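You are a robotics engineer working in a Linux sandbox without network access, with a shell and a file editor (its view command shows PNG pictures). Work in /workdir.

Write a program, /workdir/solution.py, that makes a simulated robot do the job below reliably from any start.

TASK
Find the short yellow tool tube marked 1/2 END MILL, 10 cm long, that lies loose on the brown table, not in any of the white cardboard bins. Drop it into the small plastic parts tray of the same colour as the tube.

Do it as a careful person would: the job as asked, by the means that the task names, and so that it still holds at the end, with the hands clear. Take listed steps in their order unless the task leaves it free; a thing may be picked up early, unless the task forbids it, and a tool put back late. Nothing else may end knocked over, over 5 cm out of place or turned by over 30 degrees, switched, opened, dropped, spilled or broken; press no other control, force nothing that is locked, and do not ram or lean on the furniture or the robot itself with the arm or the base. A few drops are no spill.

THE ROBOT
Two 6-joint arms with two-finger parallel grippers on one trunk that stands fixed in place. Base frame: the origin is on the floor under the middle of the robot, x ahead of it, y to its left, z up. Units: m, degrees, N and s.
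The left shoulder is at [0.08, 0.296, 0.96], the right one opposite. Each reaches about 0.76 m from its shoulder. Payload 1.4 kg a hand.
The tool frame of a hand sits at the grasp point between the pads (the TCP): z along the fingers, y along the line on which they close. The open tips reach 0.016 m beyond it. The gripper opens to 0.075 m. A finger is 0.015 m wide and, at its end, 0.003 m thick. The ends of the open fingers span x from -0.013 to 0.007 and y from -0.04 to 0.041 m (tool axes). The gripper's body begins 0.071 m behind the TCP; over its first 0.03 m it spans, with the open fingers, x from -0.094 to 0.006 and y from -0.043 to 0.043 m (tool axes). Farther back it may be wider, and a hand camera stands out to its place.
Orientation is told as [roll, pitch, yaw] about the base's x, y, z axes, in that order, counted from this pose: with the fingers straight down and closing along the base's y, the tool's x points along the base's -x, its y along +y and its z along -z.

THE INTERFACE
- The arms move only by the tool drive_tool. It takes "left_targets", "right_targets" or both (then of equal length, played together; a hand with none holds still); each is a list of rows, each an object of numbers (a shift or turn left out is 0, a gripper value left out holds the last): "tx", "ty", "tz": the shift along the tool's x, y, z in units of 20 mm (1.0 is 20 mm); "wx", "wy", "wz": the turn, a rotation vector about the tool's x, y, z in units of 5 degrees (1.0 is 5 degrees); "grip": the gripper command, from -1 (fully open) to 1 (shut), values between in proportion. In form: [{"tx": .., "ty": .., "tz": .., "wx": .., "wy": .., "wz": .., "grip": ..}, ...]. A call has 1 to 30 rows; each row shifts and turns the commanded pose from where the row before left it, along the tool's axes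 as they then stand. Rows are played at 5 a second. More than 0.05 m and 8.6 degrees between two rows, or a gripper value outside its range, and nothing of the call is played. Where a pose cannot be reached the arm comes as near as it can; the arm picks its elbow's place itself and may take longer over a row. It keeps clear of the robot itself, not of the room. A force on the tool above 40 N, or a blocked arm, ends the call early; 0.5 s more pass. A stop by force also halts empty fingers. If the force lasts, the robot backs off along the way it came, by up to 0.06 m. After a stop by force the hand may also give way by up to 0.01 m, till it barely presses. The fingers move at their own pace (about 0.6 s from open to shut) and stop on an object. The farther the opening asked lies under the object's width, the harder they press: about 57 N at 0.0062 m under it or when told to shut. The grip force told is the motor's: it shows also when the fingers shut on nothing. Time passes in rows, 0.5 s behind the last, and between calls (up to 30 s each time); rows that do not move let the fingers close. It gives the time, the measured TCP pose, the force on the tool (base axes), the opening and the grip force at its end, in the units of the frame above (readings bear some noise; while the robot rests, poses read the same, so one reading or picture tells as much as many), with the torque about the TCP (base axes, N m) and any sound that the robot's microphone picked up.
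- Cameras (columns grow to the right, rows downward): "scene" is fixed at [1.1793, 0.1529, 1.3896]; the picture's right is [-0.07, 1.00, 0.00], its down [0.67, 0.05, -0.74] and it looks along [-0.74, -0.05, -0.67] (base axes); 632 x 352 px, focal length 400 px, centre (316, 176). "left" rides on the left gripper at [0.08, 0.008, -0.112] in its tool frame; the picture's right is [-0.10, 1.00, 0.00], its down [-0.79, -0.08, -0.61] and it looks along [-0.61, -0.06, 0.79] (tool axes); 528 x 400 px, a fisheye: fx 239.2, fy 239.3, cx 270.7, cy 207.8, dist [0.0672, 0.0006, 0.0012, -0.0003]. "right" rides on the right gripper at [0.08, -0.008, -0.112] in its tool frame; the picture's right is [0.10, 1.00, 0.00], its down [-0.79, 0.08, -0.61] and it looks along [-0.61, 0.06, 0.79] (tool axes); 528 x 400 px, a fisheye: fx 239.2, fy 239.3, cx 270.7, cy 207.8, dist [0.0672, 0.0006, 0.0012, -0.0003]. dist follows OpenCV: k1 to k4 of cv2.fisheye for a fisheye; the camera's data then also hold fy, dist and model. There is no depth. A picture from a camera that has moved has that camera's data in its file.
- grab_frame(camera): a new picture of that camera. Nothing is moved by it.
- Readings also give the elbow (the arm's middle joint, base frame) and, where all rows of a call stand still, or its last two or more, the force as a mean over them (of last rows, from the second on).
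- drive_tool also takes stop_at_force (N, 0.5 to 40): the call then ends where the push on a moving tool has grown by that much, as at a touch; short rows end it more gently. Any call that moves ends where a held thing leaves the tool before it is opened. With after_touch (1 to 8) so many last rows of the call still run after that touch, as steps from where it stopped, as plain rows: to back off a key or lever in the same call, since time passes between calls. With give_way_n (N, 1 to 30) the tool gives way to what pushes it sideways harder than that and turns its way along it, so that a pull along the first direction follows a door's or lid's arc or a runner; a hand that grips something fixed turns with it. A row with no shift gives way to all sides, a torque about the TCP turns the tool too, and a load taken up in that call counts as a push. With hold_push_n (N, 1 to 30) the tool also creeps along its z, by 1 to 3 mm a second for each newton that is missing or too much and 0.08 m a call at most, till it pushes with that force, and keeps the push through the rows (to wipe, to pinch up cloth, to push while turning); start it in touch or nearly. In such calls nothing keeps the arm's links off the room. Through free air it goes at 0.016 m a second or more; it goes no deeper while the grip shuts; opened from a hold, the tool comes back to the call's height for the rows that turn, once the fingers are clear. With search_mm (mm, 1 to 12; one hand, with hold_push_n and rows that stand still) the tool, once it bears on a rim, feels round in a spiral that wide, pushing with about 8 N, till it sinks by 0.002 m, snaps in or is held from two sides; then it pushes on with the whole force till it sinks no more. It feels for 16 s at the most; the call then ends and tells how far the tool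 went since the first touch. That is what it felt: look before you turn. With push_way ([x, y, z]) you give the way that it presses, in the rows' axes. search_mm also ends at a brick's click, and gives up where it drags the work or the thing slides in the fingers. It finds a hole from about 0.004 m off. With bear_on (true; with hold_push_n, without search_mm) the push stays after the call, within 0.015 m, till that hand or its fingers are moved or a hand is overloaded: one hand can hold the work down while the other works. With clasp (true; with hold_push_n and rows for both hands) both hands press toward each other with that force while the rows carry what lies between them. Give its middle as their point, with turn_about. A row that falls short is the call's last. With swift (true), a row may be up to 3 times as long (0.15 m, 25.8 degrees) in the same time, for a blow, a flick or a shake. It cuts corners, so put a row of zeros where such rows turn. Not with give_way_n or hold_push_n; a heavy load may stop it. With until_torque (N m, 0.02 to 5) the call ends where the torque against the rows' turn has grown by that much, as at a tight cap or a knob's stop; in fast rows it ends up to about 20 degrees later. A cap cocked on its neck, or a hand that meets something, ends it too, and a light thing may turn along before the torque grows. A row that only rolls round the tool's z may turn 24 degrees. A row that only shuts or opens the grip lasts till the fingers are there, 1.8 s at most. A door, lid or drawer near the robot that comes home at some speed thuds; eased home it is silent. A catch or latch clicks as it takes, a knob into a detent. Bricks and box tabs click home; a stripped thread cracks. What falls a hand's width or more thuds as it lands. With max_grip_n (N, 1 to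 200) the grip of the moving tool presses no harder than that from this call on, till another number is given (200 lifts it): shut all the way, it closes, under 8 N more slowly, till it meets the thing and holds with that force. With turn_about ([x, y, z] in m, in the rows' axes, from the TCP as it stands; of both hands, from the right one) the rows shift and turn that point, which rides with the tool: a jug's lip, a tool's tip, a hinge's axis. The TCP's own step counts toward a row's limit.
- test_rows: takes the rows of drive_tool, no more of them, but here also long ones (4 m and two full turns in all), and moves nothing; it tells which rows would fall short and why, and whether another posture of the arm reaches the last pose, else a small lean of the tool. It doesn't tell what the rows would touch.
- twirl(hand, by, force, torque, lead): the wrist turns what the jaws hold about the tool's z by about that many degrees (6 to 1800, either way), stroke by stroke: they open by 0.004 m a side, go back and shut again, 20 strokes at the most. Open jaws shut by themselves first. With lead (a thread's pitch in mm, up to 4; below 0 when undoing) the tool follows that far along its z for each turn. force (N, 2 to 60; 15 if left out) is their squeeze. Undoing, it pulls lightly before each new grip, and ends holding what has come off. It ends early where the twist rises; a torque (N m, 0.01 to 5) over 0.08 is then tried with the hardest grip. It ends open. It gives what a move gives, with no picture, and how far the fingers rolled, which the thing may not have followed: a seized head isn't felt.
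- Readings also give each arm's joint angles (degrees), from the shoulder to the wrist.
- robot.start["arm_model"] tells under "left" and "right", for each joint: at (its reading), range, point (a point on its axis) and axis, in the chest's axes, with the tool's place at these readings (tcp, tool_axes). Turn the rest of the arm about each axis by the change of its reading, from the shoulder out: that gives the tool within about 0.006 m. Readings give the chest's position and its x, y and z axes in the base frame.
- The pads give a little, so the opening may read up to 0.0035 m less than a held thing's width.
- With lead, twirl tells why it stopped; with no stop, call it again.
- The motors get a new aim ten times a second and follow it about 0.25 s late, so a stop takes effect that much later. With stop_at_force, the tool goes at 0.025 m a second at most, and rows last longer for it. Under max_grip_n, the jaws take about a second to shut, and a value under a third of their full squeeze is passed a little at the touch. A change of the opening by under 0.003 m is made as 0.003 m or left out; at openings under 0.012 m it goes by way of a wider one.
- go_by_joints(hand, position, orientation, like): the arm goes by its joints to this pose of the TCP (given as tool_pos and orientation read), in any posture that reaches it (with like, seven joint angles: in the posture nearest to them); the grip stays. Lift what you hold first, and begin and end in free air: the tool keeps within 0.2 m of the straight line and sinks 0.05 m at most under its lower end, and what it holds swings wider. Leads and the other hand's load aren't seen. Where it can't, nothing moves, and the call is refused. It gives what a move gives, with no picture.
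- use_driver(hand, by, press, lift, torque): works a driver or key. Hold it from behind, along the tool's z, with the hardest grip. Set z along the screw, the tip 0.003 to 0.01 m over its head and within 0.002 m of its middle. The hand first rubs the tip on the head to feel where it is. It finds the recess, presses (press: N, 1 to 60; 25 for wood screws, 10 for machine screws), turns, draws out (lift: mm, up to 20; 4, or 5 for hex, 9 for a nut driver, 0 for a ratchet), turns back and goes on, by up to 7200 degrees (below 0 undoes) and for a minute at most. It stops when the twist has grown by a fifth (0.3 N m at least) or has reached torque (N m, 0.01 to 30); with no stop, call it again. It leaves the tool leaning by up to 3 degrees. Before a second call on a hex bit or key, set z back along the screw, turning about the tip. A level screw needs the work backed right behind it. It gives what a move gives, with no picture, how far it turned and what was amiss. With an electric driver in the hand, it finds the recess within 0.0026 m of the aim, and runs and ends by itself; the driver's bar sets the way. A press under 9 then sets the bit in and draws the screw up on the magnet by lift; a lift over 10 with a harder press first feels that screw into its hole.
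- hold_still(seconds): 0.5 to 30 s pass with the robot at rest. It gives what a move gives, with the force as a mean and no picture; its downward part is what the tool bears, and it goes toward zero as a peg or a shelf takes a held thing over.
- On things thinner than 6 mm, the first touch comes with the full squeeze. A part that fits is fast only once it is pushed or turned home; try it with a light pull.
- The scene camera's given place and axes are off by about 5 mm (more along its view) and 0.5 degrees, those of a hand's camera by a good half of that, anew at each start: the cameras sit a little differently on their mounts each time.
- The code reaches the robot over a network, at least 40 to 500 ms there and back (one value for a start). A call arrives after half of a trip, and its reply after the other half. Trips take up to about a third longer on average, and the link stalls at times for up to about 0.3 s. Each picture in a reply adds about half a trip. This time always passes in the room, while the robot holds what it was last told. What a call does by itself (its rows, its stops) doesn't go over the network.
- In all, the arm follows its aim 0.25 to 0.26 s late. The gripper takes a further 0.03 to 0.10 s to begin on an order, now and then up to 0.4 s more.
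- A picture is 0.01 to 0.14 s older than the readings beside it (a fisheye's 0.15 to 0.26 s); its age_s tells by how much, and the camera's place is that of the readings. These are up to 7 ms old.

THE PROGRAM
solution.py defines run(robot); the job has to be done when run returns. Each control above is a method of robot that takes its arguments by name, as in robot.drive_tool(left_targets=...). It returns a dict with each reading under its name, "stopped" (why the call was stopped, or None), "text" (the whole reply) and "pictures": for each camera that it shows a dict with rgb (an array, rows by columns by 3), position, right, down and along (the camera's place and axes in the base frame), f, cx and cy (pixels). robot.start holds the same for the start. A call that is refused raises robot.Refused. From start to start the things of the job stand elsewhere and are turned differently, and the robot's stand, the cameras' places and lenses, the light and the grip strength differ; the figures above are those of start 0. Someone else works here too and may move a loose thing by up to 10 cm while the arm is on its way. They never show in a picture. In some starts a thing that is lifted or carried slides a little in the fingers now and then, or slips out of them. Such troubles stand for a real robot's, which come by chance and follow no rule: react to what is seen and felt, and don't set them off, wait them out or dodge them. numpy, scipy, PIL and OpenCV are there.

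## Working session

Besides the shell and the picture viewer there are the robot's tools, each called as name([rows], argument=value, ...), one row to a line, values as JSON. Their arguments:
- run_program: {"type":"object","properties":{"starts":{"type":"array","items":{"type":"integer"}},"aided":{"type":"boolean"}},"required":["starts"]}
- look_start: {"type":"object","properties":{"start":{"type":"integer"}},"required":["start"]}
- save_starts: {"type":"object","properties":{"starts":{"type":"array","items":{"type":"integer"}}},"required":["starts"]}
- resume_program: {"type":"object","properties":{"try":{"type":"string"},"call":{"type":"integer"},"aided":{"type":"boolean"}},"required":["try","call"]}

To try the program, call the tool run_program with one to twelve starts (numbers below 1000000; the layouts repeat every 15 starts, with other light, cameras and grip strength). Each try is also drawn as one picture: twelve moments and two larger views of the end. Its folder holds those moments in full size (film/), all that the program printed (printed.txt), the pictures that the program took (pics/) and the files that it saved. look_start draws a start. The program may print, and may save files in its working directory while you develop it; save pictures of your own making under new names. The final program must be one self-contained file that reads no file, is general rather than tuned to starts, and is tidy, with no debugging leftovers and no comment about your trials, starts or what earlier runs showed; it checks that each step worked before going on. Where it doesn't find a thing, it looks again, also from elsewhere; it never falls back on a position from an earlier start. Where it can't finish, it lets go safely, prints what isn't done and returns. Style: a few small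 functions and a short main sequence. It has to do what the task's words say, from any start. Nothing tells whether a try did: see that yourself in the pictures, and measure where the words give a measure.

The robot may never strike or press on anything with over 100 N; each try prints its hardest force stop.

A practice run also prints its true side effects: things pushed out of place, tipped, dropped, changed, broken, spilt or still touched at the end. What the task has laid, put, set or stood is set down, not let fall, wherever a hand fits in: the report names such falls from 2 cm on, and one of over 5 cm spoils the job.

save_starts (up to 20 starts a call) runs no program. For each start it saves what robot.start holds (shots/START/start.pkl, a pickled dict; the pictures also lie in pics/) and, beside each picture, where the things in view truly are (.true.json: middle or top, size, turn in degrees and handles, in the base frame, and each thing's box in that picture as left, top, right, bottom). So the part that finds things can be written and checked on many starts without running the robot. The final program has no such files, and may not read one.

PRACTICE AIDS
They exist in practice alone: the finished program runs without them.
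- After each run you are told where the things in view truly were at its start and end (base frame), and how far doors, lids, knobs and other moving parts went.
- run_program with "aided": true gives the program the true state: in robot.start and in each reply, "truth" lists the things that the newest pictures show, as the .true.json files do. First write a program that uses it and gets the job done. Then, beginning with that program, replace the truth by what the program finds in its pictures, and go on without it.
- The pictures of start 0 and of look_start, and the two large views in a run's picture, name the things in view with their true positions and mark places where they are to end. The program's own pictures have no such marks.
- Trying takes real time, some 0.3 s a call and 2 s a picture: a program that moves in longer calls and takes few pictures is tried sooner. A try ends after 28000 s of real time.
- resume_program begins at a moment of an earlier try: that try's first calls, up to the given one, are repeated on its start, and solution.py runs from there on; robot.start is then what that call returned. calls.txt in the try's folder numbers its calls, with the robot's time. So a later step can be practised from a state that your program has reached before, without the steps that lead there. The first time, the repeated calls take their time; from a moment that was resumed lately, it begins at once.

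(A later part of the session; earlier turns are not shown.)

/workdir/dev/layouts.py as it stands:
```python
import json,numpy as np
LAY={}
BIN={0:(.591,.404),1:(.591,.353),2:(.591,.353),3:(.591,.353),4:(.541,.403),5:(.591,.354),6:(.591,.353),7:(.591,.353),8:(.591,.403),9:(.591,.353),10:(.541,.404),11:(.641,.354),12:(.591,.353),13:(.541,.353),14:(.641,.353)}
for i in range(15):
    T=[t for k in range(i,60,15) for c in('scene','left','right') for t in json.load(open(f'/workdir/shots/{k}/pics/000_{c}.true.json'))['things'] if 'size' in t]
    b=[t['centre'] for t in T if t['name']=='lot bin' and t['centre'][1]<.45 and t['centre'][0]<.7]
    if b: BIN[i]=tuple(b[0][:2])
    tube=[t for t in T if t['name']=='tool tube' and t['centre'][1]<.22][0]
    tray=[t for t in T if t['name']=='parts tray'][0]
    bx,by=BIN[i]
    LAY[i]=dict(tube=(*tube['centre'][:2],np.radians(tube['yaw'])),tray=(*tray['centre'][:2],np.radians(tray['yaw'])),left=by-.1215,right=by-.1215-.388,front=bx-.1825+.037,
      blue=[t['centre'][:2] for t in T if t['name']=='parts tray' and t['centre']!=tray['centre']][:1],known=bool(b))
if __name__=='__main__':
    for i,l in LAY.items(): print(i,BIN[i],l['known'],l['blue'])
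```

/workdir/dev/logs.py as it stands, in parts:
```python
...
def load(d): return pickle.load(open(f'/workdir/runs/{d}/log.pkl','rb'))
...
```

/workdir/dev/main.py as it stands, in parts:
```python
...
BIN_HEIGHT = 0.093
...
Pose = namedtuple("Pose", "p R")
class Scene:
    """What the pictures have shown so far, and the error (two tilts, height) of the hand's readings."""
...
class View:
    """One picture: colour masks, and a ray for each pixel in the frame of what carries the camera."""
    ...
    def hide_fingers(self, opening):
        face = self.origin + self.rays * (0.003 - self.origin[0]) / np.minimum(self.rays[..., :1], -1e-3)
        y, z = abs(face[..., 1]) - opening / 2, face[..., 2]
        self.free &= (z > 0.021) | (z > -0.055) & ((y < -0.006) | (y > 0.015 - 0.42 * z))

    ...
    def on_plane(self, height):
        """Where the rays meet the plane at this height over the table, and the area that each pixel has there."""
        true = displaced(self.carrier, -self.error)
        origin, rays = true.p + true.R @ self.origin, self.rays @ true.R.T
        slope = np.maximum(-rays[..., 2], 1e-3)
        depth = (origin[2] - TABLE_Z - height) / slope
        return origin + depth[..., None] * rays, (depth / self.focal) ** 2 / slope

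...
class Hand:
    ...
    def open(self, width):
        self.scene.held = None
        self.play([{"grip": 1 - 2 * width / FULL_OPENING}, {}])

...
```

View /tmp/m0.png

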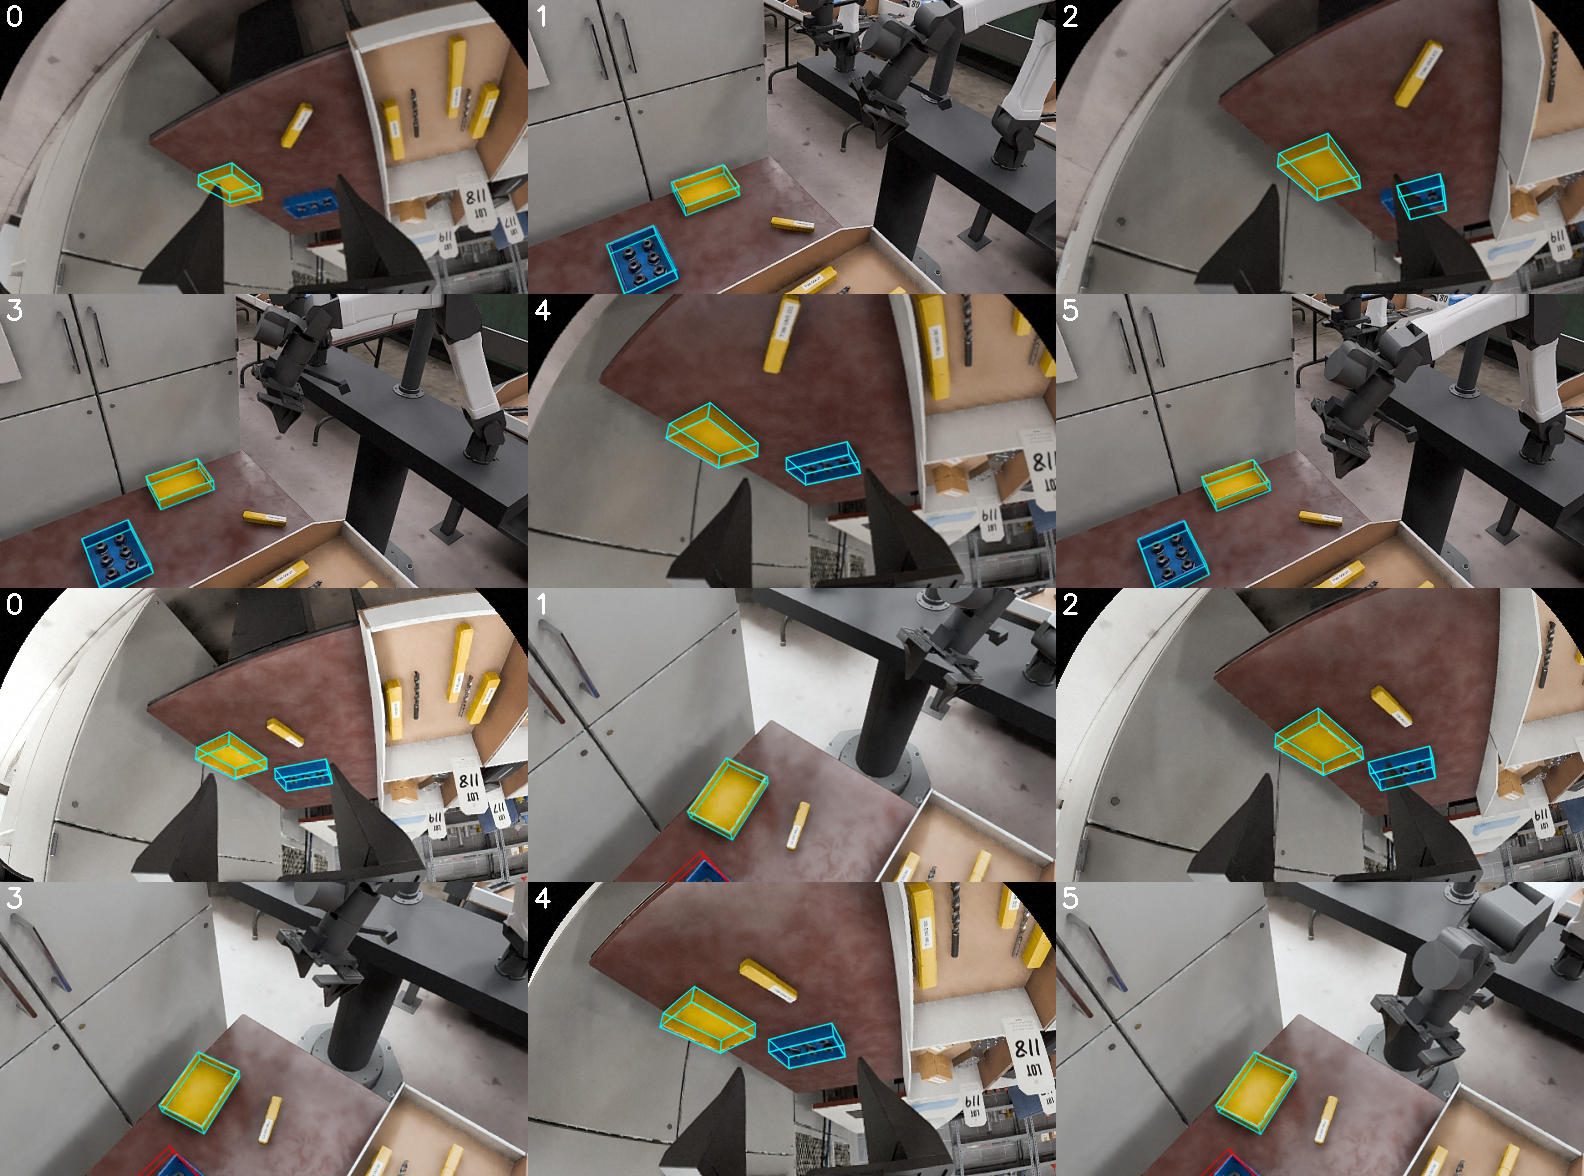

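```bash
cd /workdir && cat > dev/replay.py <<'E'
import sys,pickle,glob,time;sys.path.insert(0,'/workdir/dev')
import main
from main import *
class R:
    def __init__(s,e): s.e=e
    def grab_frame(s,camera): return {'pictures':{camera:s.e['picture']}}
class H:
    def __init__(s,e): s.robot=R(e);s.read=Pose(*e['read']);s.width=e['width']
def state(d):
    s=Scene()
    for k,v in d.items(): setattr(s,k,Pose(*v) if isinstance(v,tuple) else v)
    return s
def looks(d): return [e for e in pickle.load(open(f'/workdir/runs/{d}/log.pkl','rb')) if e['kind']=='look']
def runs(p): return [d.split('/')[-1] for d in sorted(glob.glob(f'/workdir/runs/{p}'))]
def view_of(e,which='after'):
    if e['camera']=='scene': return View(e['picture'],Pose(e['picture']['position'],np.eye(3)),np.zeros(3))
    v=View(e['picture'],Pose(*e['read']),e[which]['error']);v.hide_fingers(e['width']);return v
E
python - <<'E'
import sys;sys.path.insert(0,'/workdir/dev')
from replay import *
for d in '009_start18','009_start27':
  for e in looks(d)[:6]:
    view=view_of(e)
    foot, top = view.on_plane(0)[0], view.on_plane(BIN_HEIGHT)[0]
    x, y = np.moveaxis(np.where(foot[..., 1:2] > top[..., 1:2], foot, top), -1, 0)[:2]
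    strip = view.free & ~view.yellow & ~view.blue & (x > 0.5) & (x < 0.7)
    ys=np.arange(0.05, 0.45, 0.002);n=np.array([(strip & (abs(y - at) < 0.002)).sum() for at in ys])
    print(d,e['camera'],'empty rows',ys[n<5].round(3)[[0,-1]] if (n<5).any() else None,(n<5).sum())
E
python dev/show.py t 009_start17 009_start19 009_start2[0-6] 009_start28
```

```text
009_start18 left empty rows [0.396 0.4  ] 3
009_start18 scene empty rows [0.422 0.448] 14
009_start18 left empty rows [0.326 0.448] 62
009_start18 scene empty rows [0.422 0.448] 14
009_start18 left empty rows [0.272 0.448] 34
009_start18 scene empty rows [0.422 0.448] 14
009_start27 left empty rows [0.438 0.448] 6
009_start27 scene empty rows [0.366 0.448] 39
009_start27 left empty rows [0.318 0.448] 66
009_start27 scene empty rows [0.366 0.448] 37
009_start27 left empty rows [0.386 0.448] 32
009_start27 scene empty rows [0.366 0.448] 42
== 009_start17
 0 tube_i left  z239 w75 err[-1.  0.  1.] wall None tray(-2 8 0|-2) blue
 1 tube_i scene z239 w75 err[-1.  0.  1.] wall 9 tray(0 4 0|-1) blue CONTENT tex[17. 41. 51. 56.]
 2 tube_i left  z147 w75 err[-1. -0.  2.] wall 9 tray(0 -2 0|-1) tube(9 -2 0|0) blue CONTENT tex[13. 32. 46. 58.]
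 3 tube_i left  z148 w75 err[-1. -0.  2.] wall 9 tray(-1 -2 0|-1) tube(9 -1 0|-1) blue CONTENT tex[13. 31. 44. 61.]
 4 tube_i left  z240 w75 err[-1.  0.  1.] wall 5 tray(-2 8 0|0) tube(5 2 0|0) blue tex[18. 35. 41. 47.]
 5 close_ left  z140 w48 err[-1.  0. -0.] wall 5 tube(5 2 0|0) blue
 6 close_ left  z 74 w48 err[-1.  0.  0.] wall 3 tube(6 -1 0|0) blue
 7 close_ left  z 43 w48 err[-1.  0. -0.] wall 3 tube(7 -3 0|0)
 8 pick   left  z 66 w18 err[-1.  0. -0.] wall 3 HELD(11 -4 2|0)tilt 1/8 blue
 9 close_ left  z 98 w18 err[-1. -0.  5.] wall 5 tray(-1 -2 0|0) held(9 -1 0|1)tilt 5/6 blue
10 close_ left  z 68 w18 err[-0. -0.  5.] wall 5 tray(1 -2 0|0) held(10 0 1|1)tilt 7/7 blue
11 tube_i left  z245 w35 err[-0.  0.  3.] wall 1 tray(-3 5 0|-1) blue tex[ 87. 212. 278. 296.]
12 tube_i scene z245 w35 err[-0.  0.  3.] wall 5 tray(-3 0 0|-1) blue CONTENT tex[ 38. 197. 278. 317.]
13 tube_i left  z150 w35 err[-0.  0.  3.] wall 5 tray(0 -4 0|-1) blue CONTENT tex[ 41. 170. 245. 290.]
== 009_start19
 0 tube_i left  z239 w75 err[-0. -2.  8.] wall 3 tray(0 3 0|-2) tube(6 2 0|-3) blue CONTENT tex[12. 24. 32. 35.]
 1 tube_i left  z153 w75 err[-0. -2. 11.] wall 3 tray(0 -6 0|-3) blue CONTENT tex[11. 31. 57. 63.]
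 2 tube_i left  z252 w75 err[ 0. -3. 12.] wall 1 tray(-2 5 0|-2) tube(2 3 0|-2) blue CONTENT tex[12. 25. 31. 33.]
 3 close_ left  z151 w44 err[ 1. -2.  9.] wall -7 tray(-8 -1 0|-2) tube(0 -2 0|-2) CONTENT
 4 close_ left  z 84 w44 err[ 1. -2.  8.] wall -7 tray(-10 -3 0|-2) tube(-2 -5 0|-3) CONTENT
 5 close_ left  z 53 w44 err[ 1. -2.  7.] wall -7 tray(-12 -5 0|-3) tube(-2 -6 0|-3)
 6 pick   left  z 82 w18 err[ 1. -2.  8.] wall -7 tray(-10 -5 0|-3) HELD(2 -5 -4|-3)tilt 1/2
 7 close_ left  z 95 w18 err[ 1. -3. 12.] wall -7 tray(0 -13 0|-3) held(0 -15 -5|-3)tilt 0/1
 8 close_ left  z 61 w18 err[ 1. -3. 12.] wall -7 tray(0 -13 0|-3) held(0 -16 -4|-2)tilt 1/1
 9 tube_i left  z251 w35 err[ 1. -3. 13.] wall -3 tray(-3 2 0|-1) blue CONTENT tex[ 44. 142. 190. 214.]
10 tube_i scene z251 w35 err[ 1. -3. 13.] wall -1 tray(-1 -3 0|0) CONTENT tex[ 50. 156. 258. 304.]
11 tube_i left  z159 w35 err[ 1. -3. 13.] wall -1 tray(-2 -10 0|-2) blue CONTENT tex[ 20. 103. 152. 183.]
== 009_start20
 0 tube_i left  z239 w75 err[ 1.  1. -1.] wall None tray(-22 -2 0|-4) blue
 1 tube_i scene z239 w75 err[ 1.  1. -1.] wall 4 tray(1 1 0|0) tube(0 2 0|1) CONTENT tex[13. 35. 44. 53.]
 2 tube_i left  z144 w75 err[1. 1. 3.] wall 4 tray(-3 1 0|-3) blue CONTENT tex[12. 25. 31. 37.]
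 3 tube_i left  z245 w75 err[2. 1. 2.] wall -4 tray(-15 -1 0|-3) tube(3 -5 0|-3) blue CONTENT tex[14. 30. 40. 49.]
 4 close_ left  z149 w43 err[2. 2. 3.] wall -4 tube(-7 0 0|-3) blue
 5 close_ left  z 68 w43 err[ 2.  2. -0.] wall -10 tube(-3 8 0|-2) blue
 6 close_ left  z128 w43 err[2. 2. 4.] wall -16 tube(-8 -2 0|-3) blue
 7 close_ left  z 79 w43 err[2. 2. 6.] wall -26 tube(-7 -3 0|-3) blue
 8 close_ left  z 49 w43 err[2. 2. 6.] wall -36 tube(-5 -2 0|-3) blue
 9 pick   left  z 80 w18 err[2. 2. 6.] wall -28 HELD(-3 -1 -2|-3)tilt 0/1
10 close_ left  z150 w18 err[2. 1. 6.] wall -28 tray(0 1 0|-4) held(1 4 -2|-3)tilt 3/1 blue
11 close_ left  z 89 w18 err[2. 1. 3.] wall -28 tray(2 2 0|-4) held(1 3 0|-3)tilt 6/5 blue
12 close_ left  z 58 w18 err[1. 1. 2.] wall -28 tray(2 2 0|-4) held(1 3 1|-4)tilt 6/5 blue
13 tube_i left  z240 w35 err[2. 1. 2.] wall -6 tray(-16 -1 0|-4) blue CONTENT tex[ 35. 132. 195. 224.]
14 tube_i scene z240 w35 err[2. 1. 2.] wall 4 tray(1 1 0|0) CONTENT tex[ 62. 202. 248. 274.]
15 tube_i left  z148 w35 err[2. 1. 3.] wall 4 tray(-2 0 0|-3) blue CONTENT tex[ 18.  95. 160. 185.]
== 009_start21
 0 tube_i left  z237 w75 err[ 1.  2. -3.] wall None tray(-1 14 0|1) blue
 1 tube_i scene z237 w75 err[ 1.  2. -3.] wall 3 tray(-17 1 0|-1) tube(-17 2 0|0) CONTENT tex[11. 40. 46. 51.]
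 2 tube_i left  z145 w75 err[ 1.  2. -2.] wall 3 tray(2 3 0|0) tube(0 4 0|0) blue CONTENT tex[12. 22. 28. 33.]
 3 tube_i left  z238 w75 err[ 1.  3. -4.] wall 9 tray(5 12 0|1) tube(3 8 0|2) blue CONTENT tex[16. 28. 41. 51.]
 4 close_ left  z141 w44 err[ 0.  3. -1.] wall 9 tray(3 4 0|1) tube(0 1 0|1) blue CONTENT
 5 close_ left  z 76 w44 err[ 0.  3. -4.] wall 9 tray(3 -6 0|0) tube(3 -6 0|0) blue
 6 close_ left  z 36 w44 err[ -1.   3. -12.] wall 9 tray(1 -23 0|0) tube(5 -10 0|0) blue
 7 pick   left  z 59 w18 err[ -2.   3. -13.] wall 9 tray(2 -15 0|0) HELD(-2 -1 10|2)tilt 17/2 blue
 8 close_ left  z 86 w18 err[-1.  2. -2.] wall 9 tray(7 2 0|1) held(8 0 -6|0)tilt 5/19 blue
 9 close_ left  z 62 w18 err[-0.  2. -2.] wall 9 tray(9 4 0|1) held(10 3 -8|1)tilt 6/21 blue
10 tube_i left  z237 w35 err[ 1.  3. -3.] wall 11 tray(7 13 0|1) blue CONTENT tex[ 45. 186. 245. 269.]
11 tube_i scene z237 w35 err[ 1.  3. -3.] wall 3 tray(-15 2 0|-1) CONTENT tex[ 37. 153. 229. 263.]
12 tube_i left  z145 w35 err[ 1.  2. -1.] wall 3 tray(3 3 0|0) blue CONTENT tex[ 21. 110. 184. 217.]
== 009_start22
 0 tube_i left  z239 w75 err[ 0. -2.  4.] wall None tray(-9 3 0|-3) blue
 1 tube_i scene z239 w75 err[ 0. -2.  4.] wall 5 tray(0 0 0|0) tube(-1 2 0|-3) CONTENT tex[20. 33. 38. 43.]
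 2 tube_i left  z149 w75 err[ 0. -2.  7.] wall 5 tray(-5 -6 0|-2) tube(5 -8 0|-4) blue CONTENT tex[15. 26. 33. 39.]
 3 tube_i left  z247 w75 err[ 1. -3.  6.] wall -5 tray(-12 1 0|-2) tube(-3 -3 0|-3) blue CONTENT tex[17. 32. 37. 40.]
 4 close_ left  z146 w43 err[ 1. -2.  4.] wall -19 tube(-3 -14 0|-4) blue
 5 close_ left  z 83 w43 err[ 1. -2.  1.] wall -19 tube(-3 -18 0|-4) blue
 6 close_ left  z144 w43 err[ 0. -3.  4.] wall -19 tray(2 3 0|-2) tube(6 -3 0|-4) blue CONTENT
 7 close_ left  z 73 w43 err[ 0. -3.  5.] wall -19 tube(4 -2 0|-3) blue
 8 close_ left  z 51 w43 err[ 0. -3.  6.] wall -19 tube(2 -4 0|-3) blue
 9 pick   left  z 81 w18 err[ 0. -3.  6.] wall -19 held(5 -5 0|-4)tilt 0/10 blue
10 close_ left  z 93 w18 err[ 0. -3.  7.] wall -19 tray(1 -5 0|-2) held(3 -7 -2|-3)tilt 2/5
11 close_ left  z 64 w18 err[ 0. -3.  7.] wall -19 tray(2 -6 0|-2) held(2 -7 -3|-3)tilt 3/6
12 tube_i left  z244 w35 err[ 1. -3.  6.] wall -5 tray(-11 1 0|-2) blue CONTENT tex[ 66. 242. 279. 298.]
13 tube_i scene z244 w35 err[ 1. -3.  6.] wall 3 tray(-2 -1 0|0) CONTENT tex[121. 288. 364. 394.]
14 tube_i left  z150 w35 err[ 1. -3.  8.] wall 3 tray(-6 -8 0|-2) blue CONTENT tex[ 23. 134. 200. 225.]
== 009_start23
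 0 tube_i left  z238 w75 err[ 0. -1.  2.] wall None tray(-5 9 0|0) blue
 1 tube_i scene z238 w75 err[ 0. -1.  2.] wall 2 tray(-8 0 0|0) tube(-11 1 0|4) blue CONTENT tex[14. 48. 59. 66.]
 2 tube_i left  z147 w75 err[ 1. -1.  5.] wall 2 tray(2 2 0|1) blue CONTENT tex[12. 23. 32. 42.]
 3 tube_i left  z244 w75 err[ 1. -1.  4.] wall 2 tray(-5 8 0|1) tube(2 3 0|1) blue tex[14. 33. 45. 54.]
 4 close_ left  z144 w45 err[ 1. -1.  7.] wall 2 tube(2 0 0|0) blue
 5 close_ left  z 85 w45 err[ 1. -1.  3.] wall 2 tube(3 -5 0|0) blue
 6 close_ left  z 49 w45 err[ 1. -1.  2.] wall 2 tube(4 -6 0|0) blue
 7 pick   left  z 74 w18 err[ 1. -1.  2.] wall 2 HELD(5 -5 0|0)tilt 1/1 blue
 8 close_ left  z112 w18 err[ 1. -1.  6.] wall 2 tray(1 -6 0|1) held(3 -8 -1|3)tilt 30/43 blue
 9 close_ left  z 89 w18 err[ 0. -1.  7.] wall 2 tray(1 -7 0|1) held(2 -8 -1|2)tilt 33/46 blue
10 tube_i left  z246 w35 err[ 1. -1.  7.] wall 0 tray(-5 9 0|1) blue tex[108. 214. 233. 241.]
11 tube_i scene z246 w35 err[ 1. -1.  7.] wall 2 tray(-8 0 0|1) blue CONTENT tex[ 47. 232. 322. 354.]
12 tube_i left  z151 w35 err[ 1. -1.  6.] wall 2 tray(0 2 0|1) blue CONTENT tex[ 41. 152. 197. 213.]
== 009_start24
 0 tube_i left  z240 w75 err[ 1.  1. -3.] wall None tray(-11 -3 0|-3) blue
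 1 tube_i scene z240 w75 err[ 1.  1. -3.] wall -5 tray(-11 -5 0|0) tube(-12 -6 0|0) CONTENT tex[14. 36. 42. 46.]
 2 tube_i left  z144 w75 err[ 2.  1. -2.] wall -5 tray(-1 -2 0|-3) CONTENT tex[12. 22. 31. 37.]
 3 tube_i left  z238 w75 err[ 2.  2. -4.] wall -5 tray(-5 -6 0|-4) tube(5 -3 0|-3) blue CONTENT tex[12. 20. 24. 30.]
 4 close_ left  z137 w44 err[ 2.  2. -2.] wall -3 tube(-5 4 0|-2)
 5 close_ left  z 71 w44 err[2. 2. 2.] wall -5 tube(-4 6 0|-2)
 6 close_ left  z 45 w44 err[2. 2. 3.] wall -15 tube(-4 6 0|-2)
 7 pick   left  z 73 w18 err[2. 2. 3.] wall -13 HELD(-3 5 0|-3)tilt 0/1
 8 close_ left  z154 w18 err[2. 1. 3.] wall -13 tray(2 -5 0|-4) held(3 -3 -3|-4)tilt 7/10 blue
 9 close_ left  z 92 w18 err[2. 1. 0.] wall -13 tray(3 -2 0|-3) held(4 -2 -1|-4)tilt 8/11 blue
10 close_ left  z 61 w18 err[ 2.  1. -1.] wall -13 tray(4 -2 0|-3) held(4 -3 0|-3)tilt 8/11 blue
11 tube_i left  z248 w35 err[ 2.  2. -2.] wall -5 tray(-5 -5 0|-3) blue CONTENT tex[ 61. 169. 223. 262.]
12 tube_i scene z248 w35 err[ 2.  2. -2.] wall -5 tray(-10 -5 0|0) CONTENT tex[ 31. 153. 241. 303.]
13 tube_i left  z159 w35 err[ 2.  1. -1.] wall -5 tray(3 -1 0|-2) blue CONTENT tex[ 22. 111. 184. 203.]
== 009_start25
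 0 tube_i left  z239 w75 err[ 1. -1.  1.] wall -14 tray(-16 -13 0|-2) tube(-4 -16 0|-3) blue tex[13. 23. 30. 33.]
 1 tube_i left  z146 w75 err[ 1. -2.  2.] wall -14 tray(-6 -6 0|-2) blue CONTENT tex[ 9. 19. 23. 29.]
 2 tube_i left  z242 w75 err[ 1. -1.  1.] wall -14 tray(-16 -12 0|-2) tube(-5 -15 0|-3) blue tex[13. 23. 33. 41.]
 3 close_ left  z140 w44 err[ 2. -1. -0.] wall -2 tray(-9 -1 0|-2) tube(0 -1 0|-2) blue CONTENT
 4 close_ left  z 73 w44 err[ 2. -1. -2.] wall 0 tray(-9 -1 0|-2) tube(2 0 0|-3) blue
 5 close_ left  z 41 w44 err[ 1. -1. -2.] wall 2 tray(-8 -1 0|-2) tube(4 0 0|-2) blue
 6 pick   left  z 69 w18 err[ 1. -1. -1.] wall 2 tray(-7 -2 0|-2) HELD(4 1 2|-2)tilt 3/2 blue
 7 close_ left  z108 w18 err[ 1. -2.  4.] wall 2 tray(-1 -5 0|-2) held(3 -6 0|-1)tilt 19/25 blue
 8 close_ left  z 82 w18 err[ 1. -2.  4.] wall 2 tray(-1 -4 0|-2) held(3 -6 1|-2)tilt 21/28 blue
 9 tube_i left  z243 w35 err[ 1. -1.  2.] wall -10 tray(-16 -11 0|-2) blue tex[ 38. 111. 149. 157.]
10 tube_i scene z243 w35 err[ 1. -1.  2.] wall -6 tray(-11 -6 0|-1) CONTENT tex[ 50. 155. 203. 225.]
11 tube_i left  z150 w35 err[ 1. -2.  3.] wall -6 tray(-3 -4 0|-2) blue CONTENT tex[ 14.  93. 130. 152.]
== 009_start26
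 0 tube_i left  z238 w75 err[-1. -4.  9.] wall -4 tray(-2 -2 0|0) tube(-1 -5 0|-1) blue CONTENT tex[20. 34. 39. 42.]
 1 tube_i left  z153 w75 err[-1. -4. 11.] wall -4 tray(-3 -11 0|0) blue CONTENT tex[13. 26. 32. 35.]
 2 tube_i left  z249 w75 err[-1. -4. 13.] wall -2 tray(-3 2 0|1) tube(-4 -3 0|-1) blue CONTENT tex[20. 30. 36. 44.]
 3 close_ left  z152 w44 err[ 0. -4. 10.] wall -8 tray(-1 -2 0|0) tube(-1 -6 0|0) CONTENT
 4 close_ left  z 87 w44 err[ 1. -3.  8.] wall -10 tray(-3 -2 0|0) tube(-2 -7 0|0) CONTENT
 5 close_ left  z 52 w44 err[ 1. -3.  7.] wall -10 tray(-3 -3 0|0) tube(-2 -7 0|0) CONTENT
 6 pick   left  z 80 w18 err[ 0. -3.  8.] wall -10 tray(-3 -5 0|0) HELD(-7 -8 -8|1)tilt 19/4
 7 close_ left  z105 w18 err[-0. -4. 12.] wall -10 tray(-3 -13 0|0) held(-6 -9 -8|1)tilt 4/14 blue
 8 close_ left  z 76 w18 err[-1. -4. 13.] wall -10 tray(-4 -14 0|0) held(-7 -10 -8|1)tilt 3/15 blue
 9 tube_i left  z254 w35 err[-0. -4. 13.] wall -4 tray(-6 1 0|0) blue CONTENT tex[ 22. 143. 208. 239.]
10 tube_i scene z254 w35 err[-0. -4. 13.] wall 10 blue
11 tube_i left  z159 w35 err[-1. -4. 13.] wall 10 tray(-5 -12 0|0) blue CONTENT tex[ 18. 101. 166. 226.]
== 009_start28
 0 tube_i left  z239 w75 err[-2. -1.  4.] wall 1 tray(5 1 0|3) tube(0 -4 0|2) blue CONTENT tex[12. 22. 28. 34.]
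 1 tube_i left  z151 w75 err[-2. -0.  4.] wall 1 tray(1 -7 0|3) blue CONTENT tex[11. 32. 44. 48.]
 2 tube_i left  z245 w75 err[-2. -1.  5.] wall 3 tray(5 5 0|3) tube(1 -1 0|3) blue CONTENT tex[13. 22. 29. 35.]
 3 close_ left  z144 w44 err[-2. -1.  5.] wall 11 tray(8 10 0|4) tube(2 4 0|3) blue CONTENT
 4 close_ left  z 81 w44 err[-2. -1.  4.] wall 7 tray(7 11 0|4) tube(3 5 0|3) blue
 5 close_ left  z 49 w44 err[-2. -1.  1.] wall 3 tube(4 6 0|3) blue
 6 pick   left  z 76 w18 err[-2. -1.  1.] wall 17 HELD(3 6 0|3)tilt 0/2 blue
 7 close_ left  z 90 w18 err[-2. -0.  3.] wall 17 tray(0 -8 0|3) held(0 -9 1|3)tilt 4/7 blue
 8 close_ left  z 61 w18 err[-2. -0.  3.] wall 17 tray(-1 -9 0|3) held(0 -8 1|3)tilt 6/9 blue
 9 tube_i left  z242 w35 err[-2. -1.  5.] wall 5 tray(4 5 0|3) blue CONTENT tex[ 29. 121. 171. 211.]
10 tube_i scene z242 w35 err[-2. -1.  5.] wall 7 tray(-3 5 0|1) CONTENT tex[ 44. 151. 226. 252.]
11 tube_i left  z150 w35 err[-3. -0.  3.] wall 7 tray(1 -6 0|3) blue CONTENT tex[ 20.  87. 148. 181.]
```

```bash
cd /workdir && python dev/show.py s 009_start21 5 6 7 && cp /tmp/m0.png /tmp/m1.png && python dev/show.py s 009_start26 5 6 8 && cp /tmp/m0.png /tmp/m2.png && python dev/show.py s 009_start20 6 7 8 && python -c "
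import cv2,numpy as np
cv2.imwrite('/tmp/m0.png',np.vstack([cv2.imread(f'/tmp/m{i}.png') for i in (1,2,0)]))"
```

```text
(no output)
```

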